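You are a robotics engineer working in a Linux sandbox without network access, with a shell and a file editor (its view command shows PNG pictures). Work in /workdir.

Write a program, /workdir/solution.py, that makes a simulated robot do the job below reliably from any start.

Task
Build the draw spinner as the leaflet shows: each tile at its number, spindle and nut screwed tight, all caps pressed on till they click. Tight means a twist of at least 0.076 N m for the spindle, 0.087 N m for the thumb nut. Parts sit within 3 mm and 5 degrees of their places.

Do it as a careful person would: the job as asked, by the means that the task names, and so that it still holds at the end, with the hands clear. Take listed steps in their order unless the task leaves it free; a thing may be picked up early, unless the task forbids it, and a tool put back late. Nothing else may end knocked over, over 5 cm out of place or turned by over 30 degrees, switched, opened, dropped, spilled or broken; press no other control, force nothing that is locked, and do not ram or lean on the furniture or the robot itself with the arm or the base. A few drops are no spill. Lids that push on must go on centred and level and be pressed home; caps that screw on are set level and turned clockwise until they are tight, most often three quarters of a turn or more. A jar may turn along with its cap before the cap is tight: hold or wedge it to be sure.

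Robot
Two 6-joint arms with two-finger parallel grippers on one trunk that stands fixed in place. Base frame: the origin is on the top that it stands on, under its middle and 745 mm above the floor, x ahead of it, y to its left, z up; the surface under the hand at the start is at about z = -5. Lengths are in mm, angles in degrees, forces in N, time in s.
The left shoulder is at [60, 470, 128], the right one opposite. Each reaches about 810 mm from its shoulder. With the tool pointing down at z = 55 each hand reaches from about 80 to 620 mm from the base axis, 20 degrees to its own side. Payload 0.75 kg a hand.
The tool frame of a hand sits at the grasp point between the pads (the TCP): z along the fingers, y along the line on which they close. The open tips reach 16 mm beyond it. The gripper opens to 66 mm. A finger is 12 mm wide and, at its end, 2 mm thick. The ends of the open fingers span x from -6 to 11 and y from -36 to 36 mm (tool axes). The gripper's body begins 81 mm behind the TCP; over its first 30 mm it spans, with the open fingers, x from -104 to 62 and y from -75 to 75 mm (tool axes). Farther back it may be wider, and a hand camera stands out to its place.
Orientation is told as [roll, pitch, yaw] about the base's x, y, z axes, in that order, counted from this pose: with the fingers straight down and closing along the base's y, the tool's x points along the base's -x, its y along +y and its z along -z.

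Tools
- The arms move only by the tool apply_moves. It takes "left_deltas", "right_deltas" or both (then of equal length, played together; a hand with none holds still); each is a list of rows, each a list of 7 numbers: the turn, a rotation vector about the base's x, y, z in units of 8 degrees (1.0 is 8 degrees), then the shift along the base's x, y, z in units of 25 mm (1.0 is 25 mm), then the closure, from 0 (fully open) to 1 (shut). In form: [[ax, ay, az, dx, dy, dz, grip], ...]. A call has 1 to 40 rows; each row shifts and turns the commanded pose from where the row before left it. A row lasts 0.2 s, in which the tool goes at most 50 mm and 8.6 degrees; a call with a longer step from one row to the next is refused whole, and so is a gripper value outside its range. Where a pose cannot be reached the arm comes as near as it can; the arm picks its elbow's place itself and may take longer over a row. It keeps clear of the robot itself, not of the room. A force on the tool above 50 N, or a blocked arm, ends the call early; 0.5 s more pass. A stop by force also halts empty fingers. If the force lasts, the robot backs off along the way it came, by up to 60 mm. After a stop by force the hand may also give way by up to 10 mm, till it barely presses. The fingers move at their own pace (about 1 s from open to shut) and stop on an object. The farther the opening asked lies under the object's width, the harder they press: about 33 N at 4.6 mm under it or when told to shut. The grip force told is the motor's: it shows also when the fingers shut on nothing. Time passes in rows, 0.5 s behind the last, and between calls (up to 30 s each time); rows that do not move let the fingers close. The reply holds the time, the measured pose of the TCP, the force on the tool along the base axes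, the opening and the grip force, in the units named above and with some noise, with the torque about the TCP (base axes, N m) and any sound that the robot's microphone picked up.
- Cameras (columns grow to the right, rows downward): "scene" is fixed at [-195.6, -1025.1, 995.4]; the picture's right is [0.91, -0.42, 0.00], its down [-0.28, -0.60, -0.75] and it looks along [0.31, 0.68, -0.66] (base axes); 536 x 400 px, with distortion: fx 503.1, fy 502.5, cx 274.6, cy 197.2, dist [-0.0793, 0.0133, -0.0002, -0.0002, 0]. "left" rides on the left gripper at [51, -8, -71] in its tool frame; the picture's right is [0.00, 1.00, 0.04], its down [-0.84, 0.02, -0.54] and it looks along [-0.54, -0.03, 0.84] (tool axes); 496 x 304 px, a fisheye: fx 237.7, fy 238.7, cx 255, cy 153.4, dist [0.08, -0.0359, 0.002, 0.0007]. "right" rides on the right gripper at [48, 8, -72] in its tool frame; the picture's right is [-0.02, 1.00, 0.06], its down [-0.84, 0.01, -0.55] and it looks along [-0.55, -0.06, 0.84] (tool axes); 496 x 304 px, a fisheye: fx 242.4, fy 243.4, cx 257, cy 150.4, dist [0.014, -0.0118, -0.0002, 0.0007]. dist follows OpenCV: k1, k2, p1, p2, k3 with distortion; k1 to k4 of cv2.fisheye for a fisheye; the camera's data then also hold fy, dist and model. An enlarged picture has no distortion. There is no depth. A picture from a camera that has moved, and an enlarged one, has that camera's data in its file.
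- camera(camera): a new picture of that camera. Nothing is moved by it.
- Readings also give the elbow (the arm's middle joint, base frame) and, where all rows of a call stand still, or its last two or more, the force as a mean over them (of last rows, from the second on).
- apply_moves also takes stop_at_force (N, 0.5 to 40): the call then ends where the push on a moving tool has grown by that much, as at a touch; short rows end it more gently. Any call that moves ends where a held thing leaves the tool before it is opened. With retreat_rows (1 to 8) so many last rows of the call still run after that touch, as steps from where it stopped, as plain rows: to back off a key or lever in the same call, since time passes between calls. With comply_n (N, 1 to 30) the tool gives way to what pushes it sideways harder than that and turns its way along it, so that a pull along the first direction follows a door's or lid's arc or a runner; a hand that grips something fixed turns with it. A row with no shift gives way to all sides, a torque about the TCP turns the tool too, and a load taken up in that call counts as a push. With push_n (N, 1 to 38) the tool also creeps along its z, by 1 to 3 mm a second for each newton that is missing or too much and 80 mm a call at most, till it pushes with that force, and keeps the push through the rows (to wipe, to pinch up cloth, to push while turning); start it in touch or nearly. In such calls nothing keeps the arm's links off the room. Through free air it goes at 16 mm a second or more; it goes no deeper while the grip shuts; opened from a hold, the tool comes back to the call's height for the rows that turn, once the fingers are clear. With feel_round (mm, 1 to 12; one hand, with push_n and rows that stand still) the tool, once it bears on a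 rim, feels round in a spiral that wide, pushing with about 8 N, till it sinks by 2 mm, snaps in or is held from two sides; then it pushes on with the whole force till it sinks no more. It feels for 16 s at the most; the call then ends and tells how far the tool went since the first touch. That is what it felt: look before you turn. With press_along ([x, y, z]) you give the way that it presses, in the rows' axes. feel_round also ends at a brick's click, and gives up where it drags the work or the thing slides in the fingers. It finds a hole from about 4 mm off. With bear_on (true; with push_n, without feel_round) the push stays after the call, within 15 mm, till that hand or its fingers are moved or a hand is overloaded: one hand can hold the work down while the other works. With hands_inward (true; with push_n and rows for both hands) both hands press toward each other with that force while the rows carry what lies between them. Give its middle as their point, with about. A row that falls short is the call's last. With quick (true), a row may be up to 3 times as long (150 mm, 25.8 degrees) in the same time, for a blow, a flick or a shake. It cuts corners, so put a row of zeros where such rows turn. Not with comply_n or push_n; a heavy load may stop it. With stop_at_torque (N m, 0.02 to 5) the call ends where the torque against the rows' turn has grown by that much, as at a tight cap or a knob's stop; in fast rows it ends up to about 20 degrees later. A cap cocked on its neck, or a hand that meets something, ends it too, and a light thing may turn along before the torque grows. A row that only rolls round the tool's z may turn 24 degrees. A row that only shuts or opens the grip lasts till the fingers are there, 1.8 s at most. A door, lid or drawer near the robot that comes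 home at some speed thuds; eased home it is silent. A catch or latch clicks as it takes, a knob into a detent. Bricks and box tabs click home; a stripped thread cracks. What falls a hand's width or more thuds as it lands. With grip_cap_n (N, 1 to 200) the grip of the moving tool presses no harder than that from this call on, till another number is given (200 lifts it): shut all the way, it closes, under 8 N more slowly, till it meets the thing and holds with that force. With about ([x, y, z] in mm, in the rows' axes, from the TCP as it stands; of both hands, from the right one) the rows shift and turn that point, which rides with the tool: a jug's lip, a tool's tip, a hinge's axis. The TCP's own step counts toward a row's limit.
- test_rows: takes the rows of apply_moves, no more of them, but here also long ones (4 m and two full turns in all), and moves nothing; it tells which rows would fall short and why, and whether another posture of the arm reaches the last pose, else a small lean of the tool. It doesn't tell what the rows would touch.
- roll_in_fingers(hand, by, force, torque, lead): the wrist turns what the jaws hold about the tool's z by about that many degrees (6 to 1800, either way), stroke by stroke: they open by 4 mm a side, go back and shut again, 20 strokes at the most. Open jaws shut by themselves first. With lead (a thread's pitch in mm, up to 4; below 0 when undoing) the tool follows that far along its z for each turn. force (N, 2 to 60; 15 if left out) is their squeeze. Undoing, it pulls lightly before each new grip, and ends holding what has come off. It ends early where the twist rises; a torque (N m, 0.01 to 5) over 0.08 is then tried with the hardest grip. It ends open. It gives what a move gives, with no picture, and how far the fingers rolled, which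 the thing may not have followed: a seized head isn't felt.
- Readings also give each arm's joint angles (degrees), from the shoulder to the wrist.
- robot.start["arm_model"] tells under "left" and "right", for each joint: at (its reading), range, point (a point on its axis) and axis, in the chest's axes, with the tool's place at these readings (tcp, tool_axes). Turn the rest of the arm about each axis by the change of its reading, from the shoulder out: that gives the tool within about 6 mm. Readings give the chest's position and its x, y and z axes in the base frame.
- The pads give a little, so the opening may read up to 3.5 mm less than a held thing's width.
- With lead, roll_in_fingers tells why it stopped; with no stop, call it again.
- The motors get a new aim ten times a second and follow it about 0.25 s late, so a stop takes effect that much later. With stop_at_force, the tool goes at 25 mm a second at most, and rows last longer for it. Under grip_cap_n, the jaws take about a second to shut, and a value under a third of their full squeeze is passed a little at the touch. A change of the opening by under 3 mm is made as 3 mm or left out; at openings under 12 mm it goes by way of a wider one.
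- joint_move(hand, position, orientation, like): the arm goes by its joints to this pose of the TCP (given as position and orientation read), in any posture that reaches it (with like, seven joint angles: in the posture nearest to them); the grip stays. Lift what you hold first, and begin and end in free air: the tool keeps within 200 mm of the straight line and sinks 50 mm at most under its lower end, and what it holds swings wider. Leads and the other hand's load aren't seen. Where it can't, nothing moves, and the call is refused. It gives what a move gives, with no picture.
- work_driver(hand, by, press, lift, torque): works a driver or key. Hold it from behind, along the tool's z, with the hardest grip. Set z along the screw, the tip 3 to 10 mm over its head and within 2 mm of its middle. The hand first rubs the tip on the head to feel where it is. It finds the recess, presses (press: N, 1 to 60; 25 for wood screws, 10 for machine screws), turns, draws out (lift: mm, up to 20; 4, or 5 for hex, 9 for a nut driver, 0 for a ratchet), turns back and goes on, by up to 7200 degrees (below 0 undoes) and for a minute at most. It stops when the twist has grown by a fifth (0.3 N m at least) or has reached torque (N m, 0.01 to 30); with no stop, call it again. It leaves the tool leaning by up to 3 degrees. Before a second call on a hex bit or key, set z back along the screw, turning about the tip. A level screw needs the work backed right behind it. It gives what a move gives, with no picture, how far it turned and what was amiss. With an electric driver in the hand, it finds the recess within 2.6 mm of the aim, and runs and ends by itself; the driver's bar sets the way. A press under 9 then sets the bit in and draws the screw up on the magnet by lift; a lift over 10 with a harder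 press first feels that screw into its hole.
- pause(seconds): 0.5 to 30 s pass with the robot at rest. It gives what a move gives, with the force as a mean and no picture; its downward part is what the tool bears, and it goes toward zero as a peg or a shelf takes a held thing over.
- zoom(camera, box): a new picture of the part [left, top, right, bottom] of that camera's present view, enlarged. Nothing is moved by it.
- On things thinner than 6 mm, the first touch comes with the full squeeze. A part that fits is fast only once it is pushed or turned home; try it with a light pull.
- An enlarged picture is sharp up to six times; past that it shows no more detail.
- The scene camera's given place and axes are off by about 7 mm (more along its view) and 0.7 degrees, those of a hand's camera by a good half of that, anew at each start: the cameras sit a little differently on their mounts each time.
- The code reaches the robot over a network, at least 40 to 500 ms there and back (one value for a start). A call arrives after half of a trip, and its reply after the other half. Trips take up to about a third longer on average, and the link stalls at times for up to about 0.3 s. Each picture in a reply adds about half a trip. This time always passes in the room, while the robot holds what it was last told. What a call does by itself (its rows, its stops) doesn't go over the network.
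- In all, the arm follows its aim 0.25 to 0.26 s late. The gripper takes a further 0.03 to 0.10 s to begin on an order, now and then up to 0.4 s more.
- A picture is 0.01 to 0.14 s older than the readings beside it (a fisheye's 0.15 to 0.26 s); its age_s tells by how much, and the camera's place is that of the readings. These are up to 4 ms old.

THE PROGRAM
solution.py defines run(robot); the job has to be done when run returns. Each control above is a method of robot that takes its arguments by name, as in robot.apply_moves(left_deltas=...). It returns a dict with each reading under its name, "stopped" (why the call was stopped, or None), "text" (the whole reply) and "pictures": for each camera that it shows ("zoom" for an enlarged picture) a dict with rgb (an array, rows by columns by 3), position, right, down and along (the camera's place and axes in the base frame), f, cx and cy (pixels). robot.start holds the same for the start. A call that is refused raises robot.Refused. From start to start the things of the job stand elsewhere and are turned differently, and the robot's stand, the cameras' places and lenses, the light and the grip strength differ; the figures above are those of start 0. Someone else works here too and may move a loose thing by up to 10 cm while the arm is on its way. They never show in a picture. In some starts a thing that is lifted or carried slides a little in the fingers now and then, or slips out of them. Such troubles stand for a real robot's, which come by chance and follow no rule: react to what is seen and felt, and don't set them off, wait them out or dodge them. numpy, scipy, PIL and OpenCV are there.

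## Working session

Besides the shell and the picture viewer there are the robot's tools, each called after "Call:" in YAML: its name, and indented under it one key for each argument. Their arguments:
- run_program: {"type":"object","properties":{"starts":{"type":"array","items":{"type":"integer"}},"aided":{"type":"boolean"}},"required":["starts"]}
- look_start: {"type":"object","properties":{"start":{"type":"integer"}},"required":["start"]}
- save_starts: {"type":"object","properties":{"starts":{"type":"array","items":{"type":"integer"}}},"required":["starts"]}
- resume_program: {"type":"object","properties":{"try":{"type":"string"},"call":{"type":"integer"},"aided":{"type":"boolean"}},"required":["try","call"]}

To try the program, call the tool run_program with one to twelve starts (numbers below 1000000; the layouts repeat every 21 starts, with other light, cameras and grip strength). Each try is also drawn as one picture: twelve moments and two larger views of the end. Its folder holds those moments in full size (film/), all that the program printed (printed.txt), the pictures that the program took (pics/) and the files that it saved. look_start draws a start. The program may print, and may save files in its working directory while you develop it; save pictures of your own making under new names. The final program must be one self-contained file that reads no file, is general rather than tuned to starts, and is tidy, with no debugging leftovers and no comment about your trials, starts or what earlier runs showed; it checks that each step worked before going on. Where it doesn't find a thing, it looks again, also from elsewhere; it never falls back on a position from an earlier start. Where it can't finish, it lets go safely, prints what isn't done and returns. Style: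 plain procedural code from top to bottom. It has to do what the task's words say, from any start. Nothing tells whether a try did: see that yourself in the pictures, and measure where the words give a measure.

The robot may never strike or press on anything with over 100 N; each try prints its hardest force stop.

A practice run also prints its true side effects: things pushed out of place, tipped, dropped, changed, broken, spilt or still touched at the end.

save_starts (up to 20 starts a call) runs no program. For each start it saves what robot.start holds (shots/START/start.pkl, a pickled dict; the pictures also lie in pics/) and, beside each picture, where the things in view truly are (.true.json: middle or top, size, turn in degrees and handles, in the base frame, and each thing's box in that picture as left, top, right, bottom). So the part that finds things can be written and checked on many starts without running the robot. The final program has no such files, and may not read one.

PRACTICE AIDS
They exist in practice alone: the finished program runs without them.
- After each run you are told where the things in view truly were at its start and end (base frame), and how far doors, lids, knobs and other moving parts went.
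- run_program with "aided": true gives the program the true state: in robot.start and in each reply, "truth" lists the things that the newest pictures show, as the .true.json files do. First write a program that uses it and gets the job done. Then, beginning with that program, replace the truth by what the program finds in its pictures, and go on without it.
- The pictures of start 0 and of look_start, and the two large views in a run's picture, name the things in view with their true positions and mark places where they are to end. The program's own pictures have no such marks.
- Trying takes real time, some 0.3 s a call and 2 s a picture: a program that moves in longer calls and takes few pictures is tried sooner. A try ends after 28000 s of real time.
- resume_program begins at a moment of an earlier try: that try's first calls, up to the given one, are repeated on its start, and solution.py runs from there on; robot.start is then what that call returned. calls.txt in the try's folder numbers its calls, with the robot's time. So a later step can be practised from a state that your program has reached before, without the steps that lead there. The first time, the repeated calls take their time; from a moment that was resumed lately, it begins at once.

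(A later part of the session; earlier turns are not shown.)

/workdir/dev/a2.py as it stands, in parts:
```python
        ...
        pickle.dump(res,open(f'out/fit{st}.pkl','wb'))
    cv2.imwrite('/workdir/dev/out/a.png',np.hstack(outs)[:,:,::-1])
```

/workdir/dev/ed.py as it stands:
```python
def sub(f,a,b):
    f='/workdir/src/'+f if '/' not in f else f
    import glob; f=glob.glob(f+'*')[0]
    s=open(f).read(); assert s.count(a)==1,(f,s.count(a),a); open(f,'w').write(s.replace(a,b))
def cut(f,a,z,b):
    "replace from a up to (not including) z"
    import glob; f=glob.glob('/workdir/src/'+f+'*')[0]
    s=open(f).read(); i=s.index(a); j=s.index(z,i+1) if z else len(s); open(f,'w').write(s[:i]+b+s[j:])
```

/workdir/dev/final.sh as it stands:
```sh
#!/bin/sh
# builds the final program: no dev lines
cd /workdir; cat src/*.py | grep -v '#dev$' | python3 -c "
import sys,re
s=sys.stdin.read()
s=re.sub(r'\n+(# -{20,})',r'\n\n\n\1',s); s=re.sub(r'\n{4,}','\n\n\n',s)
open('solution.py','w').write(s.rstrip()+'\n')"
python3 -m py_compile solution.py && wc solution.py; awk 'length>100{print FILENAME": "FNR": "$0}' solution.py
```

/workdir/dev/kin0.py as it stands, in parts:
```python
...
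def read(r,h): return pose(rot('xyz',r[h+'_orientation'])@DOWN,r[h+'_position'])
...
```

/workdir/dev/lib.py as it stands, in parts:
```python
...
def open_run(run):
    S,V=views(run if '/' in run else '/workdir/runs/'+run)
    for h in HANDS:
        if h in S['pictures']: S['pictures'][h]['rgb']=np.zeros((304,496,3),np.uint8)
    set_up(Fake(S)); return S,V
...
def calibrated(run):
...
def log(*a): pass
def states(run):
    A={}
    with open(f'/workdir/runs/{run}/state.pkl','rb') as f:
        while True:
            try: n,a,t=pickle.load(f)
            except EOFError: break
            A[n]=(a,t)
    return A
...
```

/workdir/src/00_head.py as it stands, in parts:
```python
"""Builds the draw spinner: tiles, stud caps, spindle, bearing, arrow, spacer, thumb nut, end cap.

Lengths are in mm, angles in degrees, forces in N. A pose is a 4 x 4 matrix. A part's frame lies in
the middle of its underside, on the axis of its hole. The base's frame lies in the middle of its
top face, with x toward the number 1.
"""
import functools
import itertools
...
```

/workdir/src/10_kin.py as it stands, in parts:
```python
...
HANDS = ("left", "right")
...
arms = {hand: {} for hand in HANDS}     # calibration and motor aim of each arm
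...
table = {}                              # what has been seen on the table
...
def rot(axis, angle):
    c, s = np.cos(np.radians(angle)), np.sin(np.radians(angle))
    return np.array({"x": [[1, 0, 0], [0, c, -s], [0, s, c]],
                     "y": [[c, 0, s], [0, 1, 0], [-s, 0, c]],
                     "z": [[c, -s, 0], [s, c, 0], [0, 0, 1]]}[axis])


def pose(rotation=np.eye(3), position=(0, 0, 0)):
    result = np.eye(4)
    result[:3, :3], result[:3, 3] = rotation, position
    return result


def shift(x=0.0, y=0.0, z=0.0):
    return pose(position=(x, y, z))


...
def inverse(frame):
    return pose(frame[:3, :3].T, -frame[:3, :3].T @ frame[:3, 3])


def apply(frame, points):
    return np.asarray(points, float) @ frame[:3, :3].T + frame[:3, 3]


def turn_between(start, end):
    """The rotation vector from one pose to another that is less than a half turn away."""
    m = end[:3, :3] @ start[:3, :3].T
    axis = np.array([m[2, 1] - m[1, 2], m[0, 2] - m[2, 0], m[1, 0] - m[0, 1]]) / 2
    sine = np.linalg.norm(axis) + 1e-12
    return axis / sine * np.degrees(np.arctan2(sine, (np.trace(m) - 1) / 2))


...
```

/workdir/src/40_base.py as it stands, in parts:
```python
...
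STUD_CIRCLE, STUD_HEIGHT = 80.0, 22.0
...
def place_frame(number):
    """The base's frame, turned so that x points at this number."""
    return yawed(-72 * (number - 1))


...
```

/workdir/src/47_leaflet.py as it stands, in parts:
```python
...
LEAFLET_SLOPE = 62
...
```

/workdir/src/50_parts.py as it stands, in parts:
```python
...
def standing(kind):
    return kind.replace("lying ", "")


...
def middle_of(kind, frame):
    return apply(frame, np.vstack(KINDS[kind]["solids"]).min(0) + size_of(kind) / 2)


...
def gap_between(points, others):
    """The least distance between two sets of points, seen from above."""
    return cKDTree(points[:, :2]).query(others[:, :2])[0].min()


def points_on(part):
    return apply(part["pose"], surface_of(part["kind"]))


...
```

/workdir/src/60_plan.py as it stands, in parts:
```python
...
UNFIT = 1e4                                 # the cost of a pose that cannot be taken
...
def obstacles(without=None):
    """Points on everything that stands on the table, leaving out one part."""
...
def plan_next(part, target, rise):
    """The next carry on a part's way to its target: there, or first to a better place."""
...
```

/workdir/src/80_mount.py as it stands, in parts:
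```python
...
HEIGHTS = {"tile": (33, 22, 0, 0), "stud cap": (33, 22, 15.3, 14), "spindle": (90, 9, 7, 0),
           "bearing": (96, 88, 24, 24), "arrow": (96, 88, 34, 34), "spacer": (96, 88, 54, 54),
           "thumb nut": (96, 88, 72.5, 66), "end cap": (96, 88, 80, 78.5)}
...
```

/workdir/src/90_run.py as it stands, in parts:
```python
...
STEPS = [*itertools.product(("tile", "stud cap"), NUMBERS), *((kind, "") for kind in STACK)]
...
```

```bash
cd /workdir; grep -v "settle\|lower" runs/044_*/log.txt | cut -c1-150
```

```text
1044  base [ 0.1  0.  -0.   0.   0.  -0.3] [79 82 51 51]
1053  touch left lean 3.1 [-0.1  0.3  0.8] 1.58
1054   push 12 [-0.1  0.3  0.8] [7.5, -8.3, 18.5]
1055   push 18.0 [-0.2  0.3  0.8] [0.7, 0.1, 20.3]
1056   push 24.0 [-0.3  0.3  0.6] [-3.0, 4.8, 23.5]
1057   push 30.0 [-0.2  0.3  0.6] [2.6, -3.4, 30.9]
1058   push 36.0 [-0.2  0.3  0.6] [-1.4, 2.0, 36.1]
1059   push 42.0 [-0.3  0.3  0.5] [8.1, -12.6, 47.6]
1060   push 39.0 [-0.3  0.4  0.6] [0.3, 0.8, 40.6]
1061   push 42.39 [-0.3  0.4  0.5] [7.6, -11.4, 47.1]
1062   push 39.39 [-0.3  0.5  0.5] [3.6, -5.2, 44.0]
1062  NO CLICK 38.94 [-0.3  0.5  0.5] [3.6, -5.2, 44.0] [ 0.1 -0.   0.  -0.4  0.1  0. ]
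1067  base [ 0.1  0.   0.   0.1  0.1 -0.3] [83 83 50 50]
1074  touch left lean 3.1 [ 0.5 -0.1  0.8] 1.59
1075   push 12 [ 0.4 -0.1  0.7] [0.2, -0.2, 14.9]
1076   push 18.0 [ 0.4 -0.1  0.7] [2.3, -3.1, 20.5]
1077   push 24.0 [ 0.3 -0.1  0.7] [-0.5, 1.4, 24.6]
1078   push 30.0 [ 0.4 -0.1  0.6] [5.1, -6.2, 33.7]
1079   push 36.0 [ 0.3 -0.1  0.6] [1.1, -1.0, 35.9]
1080   push 42.0 [ 0.3 -0.1  0.6] [4.9, -7.3, 44.6]
1081   push 40.54 [0.3 0.  0.6] [-3.2, 6.0, 38.0]
1082   push 45.94 [0.3 0.  0.6] [3.6, -5.7, 46.1]
1083   push 43.35 [0.3 0.1 0.6] [0.7, 0.0, 43.3]
1083  NO CLICK 44.04 [0.3 0.1 0.6] [0.7, 0.0, 43.3] [ 0.2  0.2  0.3 -0.5 -0.3  0. ]
1088  base [ 0.2  0.1  0.  -0.6  0.6 -0. ] [82 83 50 50]
1095  touch left lean 3.22 [ 0.7 -0.5  0.7] 1.59
1096   push 12 [ 0.7 -0.7  0.7] [5.8, -7.0, 18.9]
1097   push 18.0 [ 0.6 -0.6  0.6] [0.7, -2.7, 20.4]
1098   push 24.0 [ 0.5 -0.6  0.6] [-3.8, 5.6, 23.2]
1099   push 30.0 [ 0.6 -0.5  0.6] [2.5, -3.6, 30.8]
1100   push 36.0 [ 0.6 -0.5  0.6] [3.4, -6.1, 38.1]
1101   push 41.27 [ 0.6 -0.6  0.6] [7.1, -10.6, 44.2]
1102   push 39.26 [ 0.5 -0.6  0.6] [2.8, -0.5, 40.3]
1103   push 42.86 [ 0.5 -0.4  0.5] [-0.3, 2.5, 41.6]
1104   push 45.18 [ 0.5 -0.4  0.6] [3.2, -4.2, 47.2]
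1104  NO CLICK 42.18 [ 0.5 -0.4  0.6] [3.2, -4.2, 47.2] [ 0.2 -0.1 -0.1 -0.5  0.1 -0. ]
1109  base [ 0.1  0.  -0.   0.7 -0.6 -0. ] [83 83 50 50]
1117  touch left lean 3.09 [-0.2  0.4  0.5] 1.58
1118   push 12 [-0.2  0.4  0.4] [1.4, -0.8, 14.5]
1119   push 18.0 [-0.2  0.5  0.4] [-5.2, 6.6, 17.3]
1120   push 24.0 [-0.3  0.3  0.3] [8.1, -9.9, 31.2]
1121   push 30.0 [-0.2  0.4  0.3] [5.0, -7.0, 36.2]
1122   push 36.0 [-0.2  0.3  0.3] [9.4, -12.7, 43.8]
1123   push 33.44 [-0.2  0.5  0.3] [-1.9, 2.7, 35.2]
1124   push 39.44 [-0.2  0.4  0.3] [2.7, -1.5, 42.4]
1125 ! apply_moves stops so far: 1, the hardest at 50 N | stopped in row 2 (left hand): the force on the tool passed its limit at 50 N (the readings a
1125 the left arm was stopped: stopped in row 2 (left hand): the force on the tool passed its limit at 50 N (the readings are from after the stop); th
```

```bash
cd /workdir/dev; cat > mv.py <<'E'
exec(open("lib.py").read())
np.set_printoptions(precision=0,suppress=True,linewidth=200)
for run in sorted(glob.glob('/workdir/runs/03[346]_start*')+glob.glob('/workdir/runs/04[03]_start*')):
    run=os.path.basename(run); L=open(f'/workdir/runs/{run}/log.txt').read().split('\n')
    ns=[int(l.split()[0]) for l in L if 'no longer' in l]
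    if not ns: continue
    open_run(run); A=states(run)
    for n in ns:
        before=A[n-1][1]['parts']; m=min(k for k in A if k>n+1 and len(A[k][1]['parts'])==len(before)); a,t=A[m]
        for h in HANDS: arms[h].update(a[h])
        table.update(t); new=table['parts'][-1]
        old=[p for p in before if not any(abs(p['pose']-q['pose']).max()<2 for q in table['parts']) and 'step' not in p]
        if not old: print(run,'same'); continue
        old=old[0]; d=middle_of(new['kind'],new['pose'])-middle_of(old['kind'],old['pose']); o=obstacles(new)
        print(run,new['kind'],middle_of(old['kind'],old['pose'])[:2],d[:2],round(np.hypot(*d[:2])),'yaw',round(turn_between(old['pose'],new['pose'])[2]),'gap',round(gap_between(points_on(new),o[o[:,2]<60])),'calls',m-n)
E
python3 mv.py
```

```text
033_start45 same
034_start52 same
034_start54 same
036_start57 same
036_start61 same
036_start64 same
040_start63 same
040_start69 same
040_start70 same
040_start71 same
040_start72 same
043_start100006 same
043_start100007 same
043_start100009 same
043_start100011 same
043_start100014 same
043_start100015 same
043_start100016 same
```

```bash
cd /workdir/dev; cat > mv.py <<'E'
exec(open("lib.py").read())
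np.set_printoptions(precision=0,suppress=True,linewidth=200)
for run in sorted(glob.glob('/workdir/runs/03[346]_start*')+glob.glob('/workdir/runs/04[03]_start*')):
    run=os.path.basename(run); L=open(f'/workdir/runs/{run}/log.txt').read().split('\n')
    ns=[int(l.split()[0]) for l in L if 'no longer' in l]
    if not ns: continue
    open_run(run); A=states(run)
    for n in ns:
        before=A[n-3][1]['parts']; m=min(k for k in A if k>n+1 and len(A[k][1]['parts'])>=len(before)); a,t=A[m]
        for h in HANDS: arms[h].update(a[h])
        table.update(t); new=table['parts'][-1]
        old=[p for p in before if not any(abs(p['pose']-q['pose']).max()<2 for q in table['parts']) and 'step' not in p]
        if not old: print(run,'same'); continue
        old=old[0]; d=middle_of(new['kind'],new['pose'])-middle_of(old['kind'],old['pose']); o=obstacles(new)
        print(run,new['kind'],middle_of(old['kind'],old['pose'])[:2],d[:2],round(np.hypot(*d[:2])),'yaw',round(turn_between(old['pose'],new['pose'])[2]),'gap',round(gap_between(points_on(new),o[o[:,2]<60])),'calls',m-n)
E
python3 mv.py
```

```text
033_start45 stud cap [ 303. -310.] [69. 65.] 94 yaw 0 gap 10 calls 76
034_start52 tile [264. 351.] [13. 61.] 62 yaw -2 gap 71 calls 7
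034_start54 tile [183. 349.] [-27. -67.] 72 yaw -1 gap 41 calls 7
036_start57 stud cap [ 255. -219.] [-92.  26.] 95 yaw 0 gap 94 calls 65
036_start61 arrow [343. 132.] [-59.  38.] 70 yaw 2 gap 109 calls 8
036_start64 stud cap [ 388. -215.] [-60.  43.] 74 yaw 0 gap 59 calls 129
040_start63 tile [391. 380.] [76. 13.] 78 yaw -3 gap 163 calls 7
040_start69 end cap [  81. -306.] [20. 87.] 89 yaw 0 gap 107 calls 8
040_start70 tile [166.  15.] [-62.  30.] 69 yaw -4 gap 35 calls 8
040_start71 stud cap [ 287. -342.] [31. 98.] 103 yaw 0 gap 63 calls 8
040_start72 tile [502. 301.] [-83.  45.] 95 yaw -3 gap 110 calls 10
043_start100006 tile [468. 326.] [65. -7.] 65 yaw -2 gap 37 calls 7
043_start100007 stud cap [150.   0.] [-40.  35.] 53 yaw -15 gap 57 calls 255
043_start100009 tile [166.  15.] [-73.  26.] 78 yaw -2 gap 23 calls 8
043_start100011 tile [ 418. -398.] [-86.  -2.] 86 yaw -1 gap 11 calls 10
043_start100014 tile [526. 108.] [-4. 60.] 60 yaw 2 gap 10 calls 7
043_start100015 tile [205. 313.] [70. 50.] 86 yaw 10 gap 67 calls 7
043_start100016 stud cap [ 340. -247.] [172. -50.] 179 yaw 0 gap 67 calls 141
```

```bash
cd /workdir/dev; cat > mc.py <<'E'
exec(open("lib.py").read())
import sys,time
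cv2.setNumThreads(1)
np.set_printoptions(precision=0,suppress=True,linewidth=200); k0=int(sys.argv[1]); rng=np.random.default_rng(k0)
R={}
for run in sorted(glob.glob('/workdir/runs/036_start*')+glob.glob('/workdir/runs/04[03]_start*')): R[int(run.split('start')[1])%21]=os.path.basename(run)
out=[]
for lay,run in sorted(R.items())[k0%2::2]:
    calibrated(run); A=states(run); n0=min(n for n in A if A[n][1].get('parts')); table.update(A[n0][1]); table['tried']=[]
    for kind,number in STEPS:
        ps=[p for p in table['parts'] if standing(p['kind'])==kind and 'step' not in p and p.get('number',number)==number]
        if not ps: continue
        clear,_,rest,_=HEIGHTS[kind]; part=ps[0]
        target=table["base"]@(place_frame(number)@shift(STUD_CIRCLE) if number else np.eye(4))@shift(z=rest)@place_frame(4 if kind=='arrow' else 1)
        p0=part['pose']; o=obstacles(part); low=o[o[:,2]<45]
        for rep in range(3):
            for _ in range(50):
                part['pose']=shift(*rot('z',rng.uniform(0,360))[:,0]*rng.uniform(60,100))@p0; m=middle_of(part['kind'],part['pose'])
                g=gap_between(points_on(part),low); inl=apply(inverse(table['leaflet']@pose(rot('y',LEAFLET_SLOPE))),m)
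                if g>9 and np.hypot(*(m-table['base'][:3,3])[:2])>125 and m[0]>0 and np.hypot(*m[:2])<680 and min(np.hypot(*(m-a['shoulder'])[:2]) for a in arms.values())>130 and np.hypot(*m[:2])>60 and not(inl[0]>0 and abs(inl[1])<210): break
            else: continue
            try: pl=plan_next(part,target,clear-rest); c=pl['cost']
            except Trouble: c=UNFIT
            out.append((lay,part['kind'],part['pose'],m,g,c,run,number))
            if c>500: print(lay,part['kind'],number,m[:2],round(g),round(c),'leaflet',inl[:2],flush=True)
        part.update(step=1,kind=kind,pose=target)
pickle.dump(out,open(f'out/mc{k0}.pkl','wb')); print(len(out),sum(o[5]>=UNFIT for o in out))
E
export OMP_NUM_THREADS=1 OPENBLAS_NUM_THREADS=1; (timeout 560 python3 mc.py 0 > out/mc0.txt 2>&1 &  timeout 560 python3 mc.py 1 > out/mc1.txt 2>&1; wait); cat out/mc0.txt out/mc1.txt
```

```text
2 tile 2 [499. 236.] 17 10000 leaflet [ 70. 232.]
8 lying spindle  [ 478. -171.] 12 10000 leaflet [ -97. -154.]
8 thumb nut  [514.  17.] 16 10000 leaflet [-32.  26.]
```

```bash
cd /workdir/dev; python3 - <<'E'
from ed import *
sub('00','''thumb nut, end cap.

Lengths''','''thumb nut, end cap.

The hands' cameras are calibrated on the fingers, and the arms on the spinner's base. Then the parts
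are found by their outlines and mounted in the leaflet's order. Each step is checked by sight, by
force or by sound, and is taken up again if a part has been moved or has slipped.

Lengths''')
E
./final.sh; export OMP_NUM_THREADS=1 OPENBLAS_NUM_THREADS=1; nohup sh -c "nice python3 mc.py 0 > out/mc0.txt 2>&1; nice python3 mc.py 1 > out/mc1.txt 2>&1" >/dev/null 2>&1 &
```

```text
 1778 10330 81642 solution.py
```

Call:
run_program:
  starts: [500004,500005,500006,500007,500008,500009,500010,500011,500012,500013,500014,500015]

```text
start 500004: the program ran to its end; ended at 1635 s after 976 calls; force stops 0; side effects: none; picture: runs/045_start500004/film.png
truly, at the start (base frame, mm): yellow team tile middle [215.0, 405.0, 3.0], turned 107.0 degrees; green team tile middle [453.0, 236.0, 3.0], turned -20.0 degrees; red team tile middle [229.0, 245.0, 3.0], turned -148.0 degrees; blue team tile middle [357.0, 233.0, 3.0], turned 89.0 degrees; purple team tile middle [418.0, 378.0, 3.0], turned -153.0 degrees; ball bearing middle [243.0, -347.0, 1.0], turned 44.0 degrees; spinner arrow middle [566.0, -355.0, 6.0], turned -103.0 degrees; white spacer middle [268.0, -154.0, 1.0], turned 24.0 degrees; brass stud cap middle [374.0, -376.0, 2.0], turned -6.0 degrees; brass stud cap middle [166.0, -169.0, 2.0], turned -87.0 degrees; brass stud cap middle [250.0, -223.0, 2.0], turned -121.0 degrees; brass stud cap middle [373.0, -464.0, 2.0], turned -73.0 degrees; brass stud cap middle [171.0, -338.0, 2.0], turned -107.0 degrees; spindle middle [365.0, -191.0, 5.0], turned -29.0 degrees; thumb nut middle [462.0, -233.0, 2.0], turned 14.0 degrees; green end cap middle [350.0, -272.0, 4.0], turned 136.0 degrees
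truly, at the end (base frame, mm): yellow team tile middle [279.0, -2.0, 28.0], turned -77.0 degrees; green team tile middle [310.0, 69.0, 28.0], turned -150.0 degrees; red team tile middle [387.0, 62.0, 28.0], turned 139.0 degrees; blue team tile middle [403.0, -13.0, 28.0], turned 67.0 degrees; purple team tile middle [337.0, -53.0, 28.0], turned -6.0 degrees; ball bearing middle [344.0, 13.0, 50.0], turned -80.0 degrees; spinner arrow middle [351.0, 9.0, 65.0], turned -24.0 degrees; white spacer middle [343.0, 12.0, 80.0], turned 7.0 degrees; brass stud cap middle [302.0, 82.0, 42.0], turned -35.0 degrees; brass stud cap middle [396.0, 73.0, 42.0], turned -69.0 degrees; brass stud cap middle [417.0, -19.0, 42.0], turned -130.0 degrees; brass stud cap middle [265.0, -5.0, 42.0], turned -16.0 degrees; brass stud cap middle [336.0, -67.0, 42.0], turned 171.0 degrees; spindle middle [343.0, 13.0, 65.0], turned 62.0 degrees; thumb nut middle [343.0, 13.0, 92.0], turned -125.0 degrees; green end cap middle [343.0, 13.0, 108.0], turned 152.0 degrees
1523 s: the end cap is no longer where it was
The spinner is built.

start 500005: the program ran to its end; ended at 1717 s after 1034 calls; force stops 0; side effects: none; picture: runs/045_start500005/film.png
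truly, at the start (base frame, mm): yellow team tile middle [239.0, 247.0, 5.0], turned 8.0 degrees; green team tile middle [498.0, 398.0, 5.0], turned 95.0 degrees; red team tile middle [482.0, 248.0, 5.0], turned -13.0 degrees; blue team tile middle [295.0, 362.0, 5.0], turned -27.0 degrees; purple team tile middle [362.0, 205.0, 5.0], turned -113.0 degrees; ball bearing middle [246.0, -399.0, 3.0], turned -132.0 degrees; spinner arrow middle [422.0, -398.0, 8.0], turned 164.0 degrees; white spacer middle [435.0, -459.0, 3.0], turned 17.0 degrees; brass stud cap middle [302.0, -306.0, 5.0], turned -97.0 degrees; brass stud cap middle [292.0, -273.0, 5.0], turned 27.0 degrees; brass stud cap middle [197.0, -250.0, 5.0], turned 43.0 degrees; brass stud cap middle [342.0, -259.0, 5.0], turned -171.0 degrees; brass stud cap middle [301.0, -417.0, 5.0], turned -92.0 degrees; spindle middle [429.0, -292.0, 8.0], turned -78.0 degrees; thumb nut middle [329.0, -221.0, 4.0], turned -88.0 degrees; green end cap middle [204.0, -407.0, 7.0], turned 17.0 degrees
truly, at the end (base frame, mm): yellow team tile middle [304.0, -73.0, 30.0], turned -38.0 degrees; green team tile middle [284.0, 1.0, 30.0], turned -110.0 degrees; red team tile middle [348.0, 44.0, 30.0], turned 178.0 degrees; blue team tile middle [409.0, -4.0, 30.0], turned 106.0 degrees; purple team tile middle [382.0, -77.0, 30.0], turned 34.0 degrees; ball bearing middle [346.0, -21.0, 52.0], turned 53.0 degrees; spinner arrow middle [354.0, -20.0, 67.0], turned 15.0 degrees; brass stud cap middle [348.0, 58.0, 44.0], turned 35.0 degrees; brass stud cap middle [270.0, 6.0, 44.0], turned 7.0 degrees; brass stud cap middle [422.0, 1.0, 44.0], turned 103.0 degrees; brass stud cap middle [296.0, -85.0, 44.0], turned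 -150.0 degrees; brass stud cap middle [390.0, -88.0, 44.0], turned -46.0 degrees; spindle middle [345.0, -21.0, 67.0], turned -96.0 degrees; thumb nut middle [345.0, -21.0, 95.0], turned 61.0 degrees; green end cap middle [345.0, -21.0, 111.0], turned -71.0 degrees
The spinner is built.

start 500006: the program ran to its end; ended at 2012 s after 1139 calls; force stops 0; side effects: none; picture: runs/045_start500006/film.png
truly, at the start (base frame, mm): yellow team tile middle [326.0, 254.0, 6.0], turned -119.0 degrees; green team tile middle [121.0, 210.0, 6.0], turned -65.0 degrees; red team tile middle [475.0, 407.0, 6.0], turned 69.0 degrees; blue team tile middle [342.0, 362.0, 6.0], turned 175.0 degrees; purple team tile middle [445.0, 260.0, 6.0], turned 61.0 degrees; ball bearing middle [362.0, -260.0, 4.0], turned 5.0 degrees; spinner arrow middle [384.0, -380.0, 9.0], turned 55.0 degrees; white spacer middle [97.0, -140.0, 4.0], turned -138.0 degrees; brass stud cap middle [307.0, -314.0, 5.0], turned 163.0 degrees; brass stud cap middle [83.0, -53.0, 5.0], turned -165.0 degrees; brass stud cap middle [115.0, -265.0, 5.0], turned 111.0 degrees; brass stud cap middle [146.0, -317.0, 5.0], turned -47.0 degrees; brass stud cap middle [245.0, -286.0, 5.0], turned 94.0 degrees; spindle middle [371.0, -170.0, 8.0], turned 53.0 degrees; thumb nut middle [180.0, -278.0, 5.0], turned -115.0 degrees; green end cap middle [290.0, -198.0, 7.0], turned -93.0 degrees
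truly, at the end (base frame, mm): yellow team tile middle [293.0, 36.0, 31.0], turned -55.0 degrees; green team tile middle [296.0, 114.0, 31.0], turned -127.0 degrees; red team tile middle [369.0, 136.0, 31.0], turned 161.0 degrees; blue team tile middle [414.0, 73.0, 31.0], turned 89.0 degrees; purple team tile middle [367.0, 11.0, 31.0], turned 17.0 degrees; ball bearing middle [348.0, 73.0, 53.0], turned 39.0 degrees; spinner arrow middle [357.0, 72.0, 68.0], turned -7.0 degrees; white spacer middle [347.0, 74.0, 83.0], turned -140.0 degrees; brass stud cap middle [282.0, 28.0, 45.0], turned -28.0 degrees; brass stud cap middle [371.0, -3.0, 46.0], turned -131.0 degrees; brass stud cap middle [374.0, 149.0, 45.0], turned 166.0 degrees; brass stud cap middle [428.0, 72.0, 45.0], turned -82.0 degrees; brass stud cap middle [284.0, 122.0, 45.0], turned 146.0 degrees; spindle middle [348.0, 74.0, 68.0], turned 140.0 degrees; thumb nut middle [348.0, 74.0, 95.0], turned 96.0 degrees; green end cap middle [348.0, 74.0, 111.0], turned -29.0 degrees
648 s: the stud cap is no longer where it was
1108 s: the spindle sits askew in the fingers
1669 s: the thumb nut sits askew in the fingers
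The spinner is built.

start 500007: the program ran to its end; ended at 1720 s after 1000 calls; force stops 0; side effects: none; picture: runs/045_start500007/film.png
truly, at the start (base frame, mm): yellow team tile middle [426.0, 387.0, 2.0], turned 10.0 degrees; green team tile middle [293.0, 146.0, 2.0], turned 112.0 degrees; red team tile middle [497.0, 265.0, 2.0], turned -172.0 degrees; blue team tile middle [168.0, 310.0, 2.0], turned 36.0 degrees; purple team tile middle [135.0, 107.0, 2.0], turned -99.0 degrees; ball bearing middle [423.0, -333.0, 0.0], turned -151.0 degrees; spinner arrow middle [518.0, -342.0, 5.0], turned -107.0 degrees; white spacer middle [524.0, -142.0, 0.0], turned -100.0 degrees; brass stud cap middle [363.0, -339.0, 2.0], turned -3.0 degrees; brass stud cap middle [325.0, -235.0, 2.0], turned 158.0 degrees; brass stud cap middle [344.0, -440.0, 2.0], turned -67.0 degrees; brass stud cap middle [476.0, -189.0, 2.0], turned -117.0 degrees; brass stud cap middle [250.0, -389.0, 2.0], turned -46.0 degrees; spindle middle [399.0, -251.0, 5.0], turned -164.0 degrees; thumb nut middle [219.0, -308.0, 1.0], turned 102.0 degrees; green end cap middle [228.0, -259.0, 4.0], turned 111.0 degrees
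truly, at the end (base frame, mm): yellow team tile middle [300.0, -63.0, 27.0], turned -86.0 degrees; green team tile middle [341.0, 2.0, 27.0], turned -158.0 degrees; red team tile middle [416.0, -17.0, 27.0], turned 129.0 degrees; blue team tile middle [421.0, -94.0, 27.0], turned 58.0 degrees; purple team tile middle [349.0, -123.0, 27.0], turned -14.0 degrees; ball bearing middle [365.0, -60.0, 49.0], turned -102.0 degrees; spinner arrow middle [373.0, -65.0, 64.0], turned -32.0 degrees; white spacer middle [365.0, -60.0, 79.0], turned -146.0 degrees; brass stud cap middle [336.0, 15.0, 41.0], turned 79.0 degrees; brass stud cap middle [285.0, -64.0, 41.0], turned 178.0 degrees; brass stud cap middle [433.0, -102.0, 41.0], turned -25.0 degrees; brass stud cap middle [427.0, -8.0, 41.0], turned -119.0 degrees; brass stud cap middle [345.0, -137.0, 41.0], turned -17.0 degrees; spindle middle [365.0, -59.0, 64.0], turned 23.0 degrees; thumb nut middle [365.0, -59.0, 91.0], turned -41.0 degrees; green end cap middle [365.0, -59.0, 108.0], turned 131.0 degrees
The spinner is built.

start 500008: the program ran to its end; ended at 1781 s after 1112 calls; force stops 0; side effects: none; picture: runs/045_start500008/film.png
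truly, at the start (base frame, mm): yellow team tile middle [429.0, 261.0, 7.0], turned 43.0 degrees; green team tile middle [154.0, 98.0, 7.0], turned 121.0 degrees; red team tile middle [458.0, 152.0, 7.0], turned -86.0 degrees; blue team tile middle [126.0, 308.0, 7.0], turned 45.0 degrees; purple team tile middle [471.0, -551.0, 7.0], turned -36.0 degrees; ball bearing middle [188.0, -524.0, 5.0], turned -55.0 degrees; spinner arrow middle [345.0, 133.0, 10.0], turned -103.0 degrees; white spacer middle [280.0, -372.0, 5.0], turned 112.0 degrees; brass stud cap middle [217.0, -318.0, 6.0], turned 91.0 degrees; brass stud cap middle [289.0, -296.0, 6.0], turned -71.0 degrees; brass stud cap middle [552.0, -348.0, 6.0], turned -67.0 degrees; brass stud cap middle [240.0, -396.0, 6.0], turned 82.0 degrees; brass stud cap middle [487.0, -245.0, 6.0], turned 6.0 degrees; spindle middle [407.0, -266.0, 9.0], turned -165.0 degrees; thumb nut middle [328.0, -360.0, 6.0], turned -96.0 degrees; green end cap middle [181.0, -369.0, 8.0], turned -50.0 degrees
truly, at the end (base frame, mm): yellow team tile middle [282.0, -174.0, 32.0], turned -47.0 degrees; green team tile middle [272.0, -98.0, 32.0], turned -119.0 degrees; red team tile middle [342.0, -65.0, 32.0], turned 169.0 degrees; blue team tile middle [396.0, -121.0, 32.0], turned 97.0 degrees; purple team tile middle [358.0, -189.0, 32.0], turned 25.0 degrees; ball bearing middle [330.0, -130.0, 54.0], turned 103.0 degrees; spinner arrow middle [338.0, -129.0, 69.0], turned 6.0 degrees; white spacer middle [329.0, -129.0, 84.0], turned 154.0 degrees; brass stud cap middle [409.0, -119.0, 46.0], turned 97.0 degrees; brass stud cap middle [271.0, -184.0, 46.0], turned -43.0 degrees; brass stud cap middle [345.0, -51.0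, 46.0], turned 57.0 degrees; brass stud cap middle [364.0, -202.0, 46.0], turned 107.0 degrees; brass stud cap middle [260.0, -91.0, 46.0], turned -24.0 degrees; spindle middle [330.0, -129.0, 69.0], turned 99.0 degrees; thumb nut middle [330.0, -129.0, 96.0], turned 102.0 degrees; green end cap middle [330.0, -129.0, 112.0], turned -68.0 degrees
445 s: the left arm was stopped: stopped in row 3 (left hand): the held thing left the tool; the commanded pose is now the measured one
The spinner is built.

start 500009: the program ran to its end; ended at 1641 s after 984 calls; force stops 0; side effects: none; picture: runs/045_start500009/film.png
truly, at the start (base frame, mm): yellow team tile middle [376.0, 359.0, 1.0], turned 163.0 degrees; green team tile middle [142.0, 308.0, 1.0], turned -179.0 degrees; red team tile middle [466.0, 163.0, 1.0], turned -122.0 degrees; blue team tile middle [560.0, -367.0, 1.0], turned -120.0 degrees; purple team tile middle [349.0, 214.0, 1.0], turned -81.0 degrees; ball bearing middle [247.0, -323.0, -1.0], turned -89.0 degrees; spinner arrow middle [235.0, 183.0, 4.0], turned -98.0 degrees; white spacer middle [140.0, -273.0, -1.0], turned -94.0 degrees; brass stud cap middle [313.0, -234.0, 0.0], turned 123.0 degrees; brass stud cap middle [362.0, -477.0, 0.0], turned -88.0 degrees; brass stud cap middle [291.0, -269.0, 0.0], turned -170.0 degrees; brass stud cap middle [287.0, -405.0, 0.0], turned -65.0 degrees; brass stud cap middle [466.0, -57.0, 0.0], turned 171.0 degrees; spindle middle [378.0, -260.0, 3.0], turned -37.0 degrees; thumb nut middle [394.0, -373.0, 0.0], turned -73.0 degrees; green end cap middle [306.0, -346.0, 2.0], turned 155.0 degrees
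truly, at the end (base frame, mm): yellow team tile middle [255.0, -45.0, 26.0], turned -99.0 degrees; green team tile middle [309.0, 10.0, 26.0], turned -171.0 degrees; red team tile middle [379.0, -25.0, 26.0], turned 117.0 degrees; blue team tile middle [367.0, -102.0, 26.0], turned 45.0 degrees; purple team tile middle [290.0, -114.0, 26.0], turned -27.0 degrees; ball bearing middle [320.0, -56.0, 48.0], turned -68.0 degrees; spinner arrow middle [327.0, -62.0, 63.0], turned -45.0 degrees; white spacer middle [320.0, -56.0, 78.0], turned -42.0 degrees; brass stud cap middle [392.0, -19.0, 40.0], turned 150.0 degrees; brass stud cap middle [241.0, -43.0, 40.0], turned -21.0 degrees; brass stud cap middle [308.0, 24.0, 40.0], turned -38.0 degrees; brass stud cap middle [377.0, -112.0, 40.0], turned -32.0 degrees; brass stud cap middle [284.0, -127.0, 40.0], turned -127.0 degrees; spindle middle [320.0, -55.0, 63.0], turned 145.0 degrees; thumb nut middle [320.0, -55.0, 90.0], turned 129.0 degrees; green end cap middle [320.0, -55.0, 106.0], turned -165.0 degrees
1548 s: the end cap is no longer where it was
The spinner is built.

start 500010: the program ran to its end; ended at 1920 s after 1064 calls; force stops 0; side effects: none; picture: runs/045_start500010/film.png
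truly, at the start (base frame, mm): yellow team tile middle [147.0, 90.0, 2.0], turned 39.0 degrees; green team tile middle [396.0, 376.0, 2.0], turned -73.0 degrees; red team tile middle [175.0, 331.0, 2.0], turned 67.0 degrees; blue team tile middle [498.0, 120.0, 2.0], turned 101.0 degrees; purple team tile middle [380.0, -400.0, 2.0], turned 46.0 degrees; ball bearing middle [245.0, -357.0, 0.0], turned 1.0 degrees; spinner arrow middle [327.0, 145.0, 5.0], turned -46.0 degrees; white spacer middle [115.0, -235.0, 0.0], turned -53.0 degrees; brass stud cap middle [110.0, -132.0, 2.0], turned -93.0 degrees; brass stud cap middle [202.0, -231.0, 2.0], turned -72.0 degrees; brass stud cap middle [171.0, -223.0, 2.0], turned 29.0 degrees; brass stud cap middle [60.0, -315.0, 2.0], turned -143.0 degrees; brass stud cap middle [362.0, -521.0, 2.0], turned -67.0 degrees; spindle middle [418.0, -234.0, 39.0], turned -88.0 degrees; thumb nut middle [360.0, -258.0, 1.0], turned -113.0 degrees; green end cap middle [196.0, -460.0, 4.0], turned 166.0 degrees
truly, at the end (base frame, mm): yellow team tile middle [274.0, -96.0, 27.0], turned -88.0 degrees; green team tile middle [317.0, -32.0, 27.0], turned -160.0 degrees; red team tile middle [392.0, -54.0, 27.0], turned 128.0 degrees; blue team tile middle [395.0, -131.0, 27.0], turned 55.0 degrees; purple team tile middle [322.0, -157.0, 27.0], turned -16.0 degrees; ball bearing middle [340.0, -94.0, 49.0], turned -102.0 degrees; spinner arrow middle [347.0, -100.0, 64.0], turned -35.0 degrees; brass stud cap middle [403.0, -45.0, 41.0], turned 87.0 degrees; brass stud cap middle [406.0, -139.0, 41.0], turned 56.0 degrees; brass stud cap middle [318.0, -171.0, 41.0], turned -39.0 degrees; brass stud cap middle [260.0, -97.0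, 41.0], turned -5.0 degrees; spindle middle [340.0, -94.0, 64.0], turned 42.0 degrees; thumb nut middle [340.0, -94.0, 92.0], turned 60.0 degrees; green end cap middle [340.0, -94.0, 108.0], turned 154.0 degrees; leaflet middle [575.0, -174.0, 128.0], turned -96.0 degrees; spinner base middle [340.0, -94.0, 19.0], turned -88.0 degrees
283 s: the tile is no longer where it was
The spinner is built.

start 500011: the program ran to its end; ended at 1855 s after 1085 calls; force stops 0; side effects: none; picture: runs/045_start500011/film.png
truly, at the start (base frame, mm): yellow team tile middle [342.0, 265.0, -2.0], turned 100.0 degrees; green team tile middle [245.0, 246.0, -2.0], turned -180.0 degrees; blue team tile middle [416.0, 294.0, -2.0], turned -65.0 degrees; purple team tile middle [249.0, 417.0, -2.0], turned 43.0 degrees; ball bearing middle [302.0, -277.0, -4.0], turned 18.0 degrees; spinner arrow middle [416.0, 473.0, 1.0], turned 135.0 degrees; white spacer middle [208.0, -197.0, -4.0], turned -20.0 degrees; brass stud cap middle [147.0, 57.0, -2.0], turned 8.0 degrees; brass stud cap middle [296.0, -335.0, -2.0], turned 117.0 degrees; brass stud cap middle [262.0, -129.0, -2.0], turned -142.0 degrees; brass stud cap middle [283.0, -234.0, -2.0], turned -63.0 degrees; brass stud cap middle [392.0, -215.0, -2.0], turned 69.0 degrees; spindle middle [394.0, -100.0, 1.0], turned -11.0 degrees; thumb nut middle [70.0, -198.0, -3.0], turned 179.0 degrees; green end cap middle [105.0, -329.0, 0.0], turned -24.0 degrees; spinner base middle [311.0, 69.0, 15.0], turned -89.0 degrees
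truly, at the end (base frame, mm): yellow team tile middle [245.0, 68.0, 23.0], turned -90.0 degrees; green team tile middle [290.0, 133.0, 23.0], turned -161.0 degrees; red team tile middle [364.0, 109.0, 23.0], turned 127.0 degrees; blue team tile middle [365.0, 32.0, 23.0], turned 55.0 degrees; purple team tile middle [291.0, 6.0, 23.0], turned -17.0 degrees; ball bearing middle [310.0, 70.0, 45.0], turned 109.0 degrees; spinner arrow middle [318.0, 64.0, 60.0], turned -35.0 degrees; white spacer middle [311.0, 69.0, 75.0], turned 132.0 degrees; brass stud cap middle [231.0, 69.0, 37.0], turned 6.0 degrees; brass stud cap middle [287.0, -7.0, 37.0], turned 159.0 degrees; brass stud cap middle [285.0, 145.0, 37.0], turned -109.0 degrees; brass stud cap middle [376.0, 23.0, 37.0], turned -53.0 degrees; brass stud cap middle [375.0, 117.0, 37.0], turned 120.0 degrees; spindle middle [311.0, 69.0, 60.0], turned 97.0 degrees; thumb nut middle [311.0, 69.0, 88.0], turned -6.0 degrees; green end cap middle [311.0, 69.0, 104.0], turned 171.0 degrees
384 s: the left arm was stopped: stopped in row 4 (left hand): the held thing left the tool; the commanded pose is now the measured one
994 s: the lying spindle is no longer where it was
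1028 s: the lying spindle is no longer where it was
The spinner is built.

start 500012: the program ran to its end; ended at 1582 s after 926 calls; force stops 0; side effects: none; picture: runs/045_start500012/film.png
truly, at the start (base frame, mm): yellow team tile middle [137.0, 267.0, 2.0], turned -150.0 degrees; green team tile middle [437.0, 288.0, 2.0], turned 158.0 degrees; red team tile middle [-14.0, 256.0, 2.0], turned 34.0 degrees; blue team tile middle [264.0, 383.0, 2.0], turned -82.0 degrees; purple team tile middle [324.0, 221.0, 2.0], turned -98.0 degrees; ball bearing middle [145.0, -231.0, 0.0], turned 97.0 degrees; spinner arrow middle [283.0, -492.0, 5.0], turned -32.0 degrees; white spacer middle [419.0, -87.0, 0.0], turned 63.0 degrees; brass stud cap middle [233.0, -398.0, 2.0], turned 152.0 degrees; brass stud cap middle [184.0, -185.0, 2.0], turned -69.0 degrees; brass stud cap middle [400.0, 156.0, 2.0], turned -92.0 degrees; brass stud cap middle [324.0, -306.0, 2.0], turned -112.0 degrees; brass stud cap middle [173.0, -291.0, 2.0], turned 76.0 degrees; spindle middle [362.0, -251.0, 5.0], turned -145.0 degrees; thumb nut middle [109.0, -106.0, 1.0], turned 165.0 degrees; green end cap middle [254.0, -293.0, 4.0], turned 93.0 degrees
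truly, at the end (base frame, mm): yellow team tile middle [211.0, 59.0, 27.0], turned -139.0 degrees; green team tile middle [288.0, 66.0, 27.0], turned 149.0 degrees; red team tile middle [319.0, -4.0, 27.0], turned 78.0 degrees; blue team tile middle [262.0, -56.0, 27.0], turned 5.0 degrees; purple team tile middle [195.0, -16.0, 27.0], turned -66.0 degrees; ball bearing middle [255.0, 10.0, 50.0], turned 168.0 degrees; spinner arrow middle [256.0, 1.0, 65.0], turned -85.0 degrees; white spacer middle [255.0, 10.0, 80.0], turned 59.0 degrees; brass stud cap middle [182.0, -22.0, 42.0], turned 160.0 degrees; brass stud cap middle [333.0, -7.0, 42.0], turned 9.0 degrees; brass stud cap middle [296.0, 79.0, 42.0], turned 71.0 degrees; brass stud cap middle [202.0, 70.0, 42.0], turned -57.0 degrees; brass stud cap middle [263.0, -70.0, 42.0], turned 96.0 degrees; spindle middle [255.0, 10.0, 65.0], turned 115.0 degrees; thumb nut middle [255.0, 10.0, 92.0], turned -25.0 degrees; green end cap middle [255.0, 10.0, 108.0], turned -166.0 degrees
885 s: the right arm was stopped: stopped in row 5 (right hand): the held thing left the tool; the commanded pose is now the measured one
The spinner is built.

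start 500013: the program ran to its end; ended at 1804 s after 1080 calls; force stops 0; side effects: none; picture: runs/045_start500013/film.png
truly, at the start (base frame, mm): yellow team tile middle [256.0, 333.0, 1.0], turned -147.0 degrees; green team tile middle [386.0, 224.0, 1.0], turned 81.0 degrees; red team tile middle [513.0, 398.0, 1.0], turned 35.0 degrees; blue team tile middle [263.0, 437.0, 1.0], turned -48.0 degrees; purple team tile middle [493.0, 261.0, 1.0], turned 59.0 degrees; ball bearing middle [404.0, -249.0, -1.0], turned -15.0 degrees; spinner arrow middle [108.0, -283.0, 4.0], turned -166.0 degrees; white spacer middle [466.0, -171.0, -1.0], turned 174.0 degrees; brass stud cap middle [296.0, -129.0, 0.0], turned 170.0 degrees; brass stud cap middle [373.0, -196.0, 0.0], turned -94.0 degrees; brass stud cap middle [134.0, -133.0, 0.0], turned -26.0 degrees; brass stud cap middle [302.0, -311.0, 0.0], turned 161.0 degrees; brass stud cap middle [290.0, -196.0, 0.0], turned -52.0 degrees; spindle middle [418.0, -186.0, 38.0], turned -87.0 degrees; thumb nut middle [252.0, -259.0, 0.0], turned 64.0 degrees; green end cap middle [148.0, -335.0, 2.0], turned -157.0 degrees
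truly, at the end (base frame, mm): yellow team tile middle [286.0, 36.0, 26.0], turned -101.0 degrees; green team tile middle [342.0, 89.0, 26.0], turned -172.0 degrees; red team tile middle [410.0, 52.0, 26.0], turned 115.0 degrees; blue team tile middle [397.0, -25.0, 26.0], turned 43.0 degrees; purple team tile middle [319.0, -34.0, 26.0], turned -29.0 degrees; ball bearing middle [351.0, 24.0, 48.0], turned 20.0 degrees; spinner arrow middle [357.0, 17.0, 63.0], turned -47.0 degrees; white spacer middle [351.0, 24.0, 78.0], turned 164.0 degrees; brass stud cap middle [423.0, 58.0, 40.0], turned 74.0 degrees; brass stud cap middle [341.0, 103.0, 40.0], turned -14.0 degrees; brass stud cap middle [272.0, 38.0, 40.0], turned 83.0 degrees; brass stud cap middle [406.0, -34.0, 40.0], turned -36.0 degrees; brass stud cap middle [313.0, -47.0, 40.0], turned -34.0 degrees; spindle middle [351.0, 24.0, 63.0], turned 138.0 degrees; thumb nut middle [351.0, 24.0, 90.0], turned -85.0 degrees; green end cap middle [351.0, 24.0, 106.0], turned -18.0 degrees
891 s: the stud cap is no longer where it was
The spinner is built.

start 500014: the program ran to its end; ended at 2069 s after 1124 calls; force stops 0; side effects: none; picture: runs/045_start500014/film.png
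truly, at the start (base frame, mm): yellow team tile middle [474.0, 320.0, 4.0], turned 24.0 degrees; green team tile middle [541.0, -343.0, 4.0], turned 57.0 degrees; red team tile middle [274.0, 256.0, 4.0], turned -110.0 degrees; blue team tile middle [454.0, 220.0, 4.0], turned -79.0 degrees; purple team tile middle [120.0, 125.0, 4.0], turned 122.0 degrees; ball bearing middle [256.0, -340.0, 2.0], turned -25.0 degrees; spinner arrow middle [233.0, 396.0, 7.0], turned 42.0 degrees; white spacer middle [240.0, -137.0, 2.0], turned 14.0 degrees; brass stud cap middle [113.0, -201.0, 4.0], turned 3.0 degrees; brass stud cap middle [320.0, -463.0, 4.0], turned 148.0 degrees; brass stud cap middle [142.0, -223.0, 4.0], turned -75.0 degrees; brass stud cap middle [505.0, -117.0, 4.0], turned 83.0 degrees; brass stud cap middle [308.0, -326.0, 4.0], turned -132.0 degrees; spindle middle [486.0, -155.0, 41.0], turned -72.0 degrees; thumb nut middle [194.0, -340.0, 3.0], turned -68.0 degrees; green end cap middle [345.0, -385.0, 5.0], turned 139.0 degrees
truly, at the end (base frame, mm): yellow team tile middle [275.0, 16.0, 29.0], turned -77.0 degrees; green team tile middle [306.0, 87.0, 29.0], turned -149.0 degrees; red team tile middle [383.0, 81.0, 29.0], turned 139.0 degrees; blue team tile middle [401.0, 5.0, 29.0], turned 67.0 degrees; purple team tile middle [333.0, -35.0, 29.0], turned -5.0 degrees; ball bearing middle [339.0, 31.0, 51.0], turned 137.0 degrees; spinner arrow middle [348.0, 28.0, 66.0], turned -23.0 degrees; white spacer middle [340.0, 30.0, 81.0], turned -2.0 degrees; brass stud cap middle [299.0, 100.0, 43.0], turned -11.0 degrees; brass stud cap middle [413.0, -1.0, 43.0], turned -25.0 degrees; brass stud cap middle [393.0, 91.0, 43.0], turned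 -41.0 degrees; brass stud cap middle [333.0, -49.0, 43.0], turned -101.0 degrees; brass stud cap middle [262.0, 13.0, 43.0], turned -103.0 degrees; spindle middle [340.0, 31.0, 66.0], turned 105.0 degrees; thumb nut middle [340.0, 31.0, 93.0], turned 155.0 degrees; green end cap middle [340.0, 31.0, 110.0], turned -71.0 degrees
The spinner is built.

start 500015: the program ran to its end; ended at 1618 s after 1016 calls; force stops 0; side effects: none; picture: runs/045_start500015/film.png
truly, at the start (base frame, mm): yellow team tile middle [364.0, 372.0, -2.0], turned 9.0 degrees; green team tile middle [356.0, 225.0, -2.0], turned 76.0 degrees; red team tile middle [471.0, 240.0, -2.0], turned 99.0 degrees; blue team tile middle [166.0, 298.0, -2.0], turned -37.0 degrees; purple team tile middle [531.0, 331.0, -2.0], turned -16.0 degrees; ball bearing middle [153.0, -195.0, -4.0], turned 166.0 degrees; spinner arrow middle [573.0, -318.0, 1.0], turned -35.0 degrees; white spacer middle [247.0, -412.0, -4.0], turned -19.0 degrees; brass stud cap middle [254.0, -141.0, -2.0], turned 23.0 degrees; brass stud cap middle [199.0, -147.0, -2.0], turned 117.0 degrees; brass stud cap middle [199.0, -261.0, -2.0], turned -72.0 degrees; brass stud cap middle [114.0, -263.0, -2.0], turned 27.0 degrees; brass stud cap middle [338.0, -244.0, -2.0], turned -3.0 degrees; spindle middle [388.0, -170.0, 1.0], turned 134.0 degrees; thumb nut middle [405.0, -281.0, -3.0], turned -165.0 degrees; green end cap middle [257.0, -332.0, -1.0], turned 161.0 degrees
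truly, at the end (base frame, mm): yellow team tile middle [293.0, 45.0, 23.0], turned -124.0 degrees; green team tile middle [365.0, 71.0, 23.0], turned 165.0 degrees; red team tile middle [414.0, 12.0, 23.0], turned 93.0 degrees; blue team tile middle [372.0, -54.0, 23.0], turned 21.0 degrees; purple team tile middle [296.0, -34.0, 23.0], turned -51.0 degrees; ball bearing middle [349.0, 9.0, 45.0], turned -137.0 degrees; spinner arrow middle [352.0, 0.0, 60.0], turned -69.0 degrees; white spacer middle [348.0, 8.0, 75.0], turned -127.0 degrees; brass stud cap middle [370.0, 85.0, 37.0], turned 69.0 degrees; brass stud cap middle [282.0, 52.0, 37.0], turned 115.0 degrees; brass stud cap middle [377.0, -67.0, 37.0], turned -65.0 degrees; brass stud cap middle [286.0, -42.0, 37.0], turned 21.0 degrees; brass stud cap middle [428.0, 12.0, 37.0], turned 46.0 degrees; spindle middle [348.0, 8.0, 60.0], turned 47.0 degrees; thumb nut middle [348.0, 8.0, 87.0], turned 59.0 degrees; green end cap middle [348.0, 8.0, 104.0], turned -22.0 degrees
332 s: the tile is no longer where it was
The spinner is built.
```

```bash
cd /workdir; cp solution.py dev/final_045.py; cat dev/out/mc0.txt dev/out/mc1.txt; cat > dev/last.py <<'E'
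# last.py size cols run:idx,idx   (index into the run's zoom pictures)
import glob,cv2,numpy as np,sys,os
s=int(sys.argv[1]); cols=int(sys.argv[2]); ims=[]
for a in sys.argv[3:]:
    run,idx=a.split(':'); fs=sorted(glob.glob(f"/workdir/runs/{run.replace('_','_start')}/pics/*_zoom.png"),key=lambda f:int(os.path.basename(f).split('_')[0]))
    ii=[int(i) for i in idx.split(',')] if '..' not in idx else range(*map(int,idx.split('..')))
    for i in ii:
        im=cv2.resize(cv2.imread(fs[i]),(s,s),interpolation=cv2.INTER_AREA); cv2.putText(im,f'{run[4:]} {i}',(3,14),0,.5,(0,255,255),1); ims.append(im)
while len(ims)%cols: ims.append(0*ims[0])
cv2.imwrite('/workdir/dev/out/a.png',np.vstack([np.hstack(ims[k:k+cols]) for k in range(0,len(ims),cols)]))
E
python3 dev/last.py 300 5 045_500005:-12,-8,-7,-3,-1 045_500010:-12,-8,-7,-3,-1
```

```text
2 tile 2 [499. 236.] 17 10000 leaflet [ 70. 232.]
8 lying spindle  [ 478. -171.] 12 10000 leaflet [ -97. -154.]
8 thumb nut  [514.  17.] 16 10000 leaflet [-32.  26.]
519 3
480 0
```

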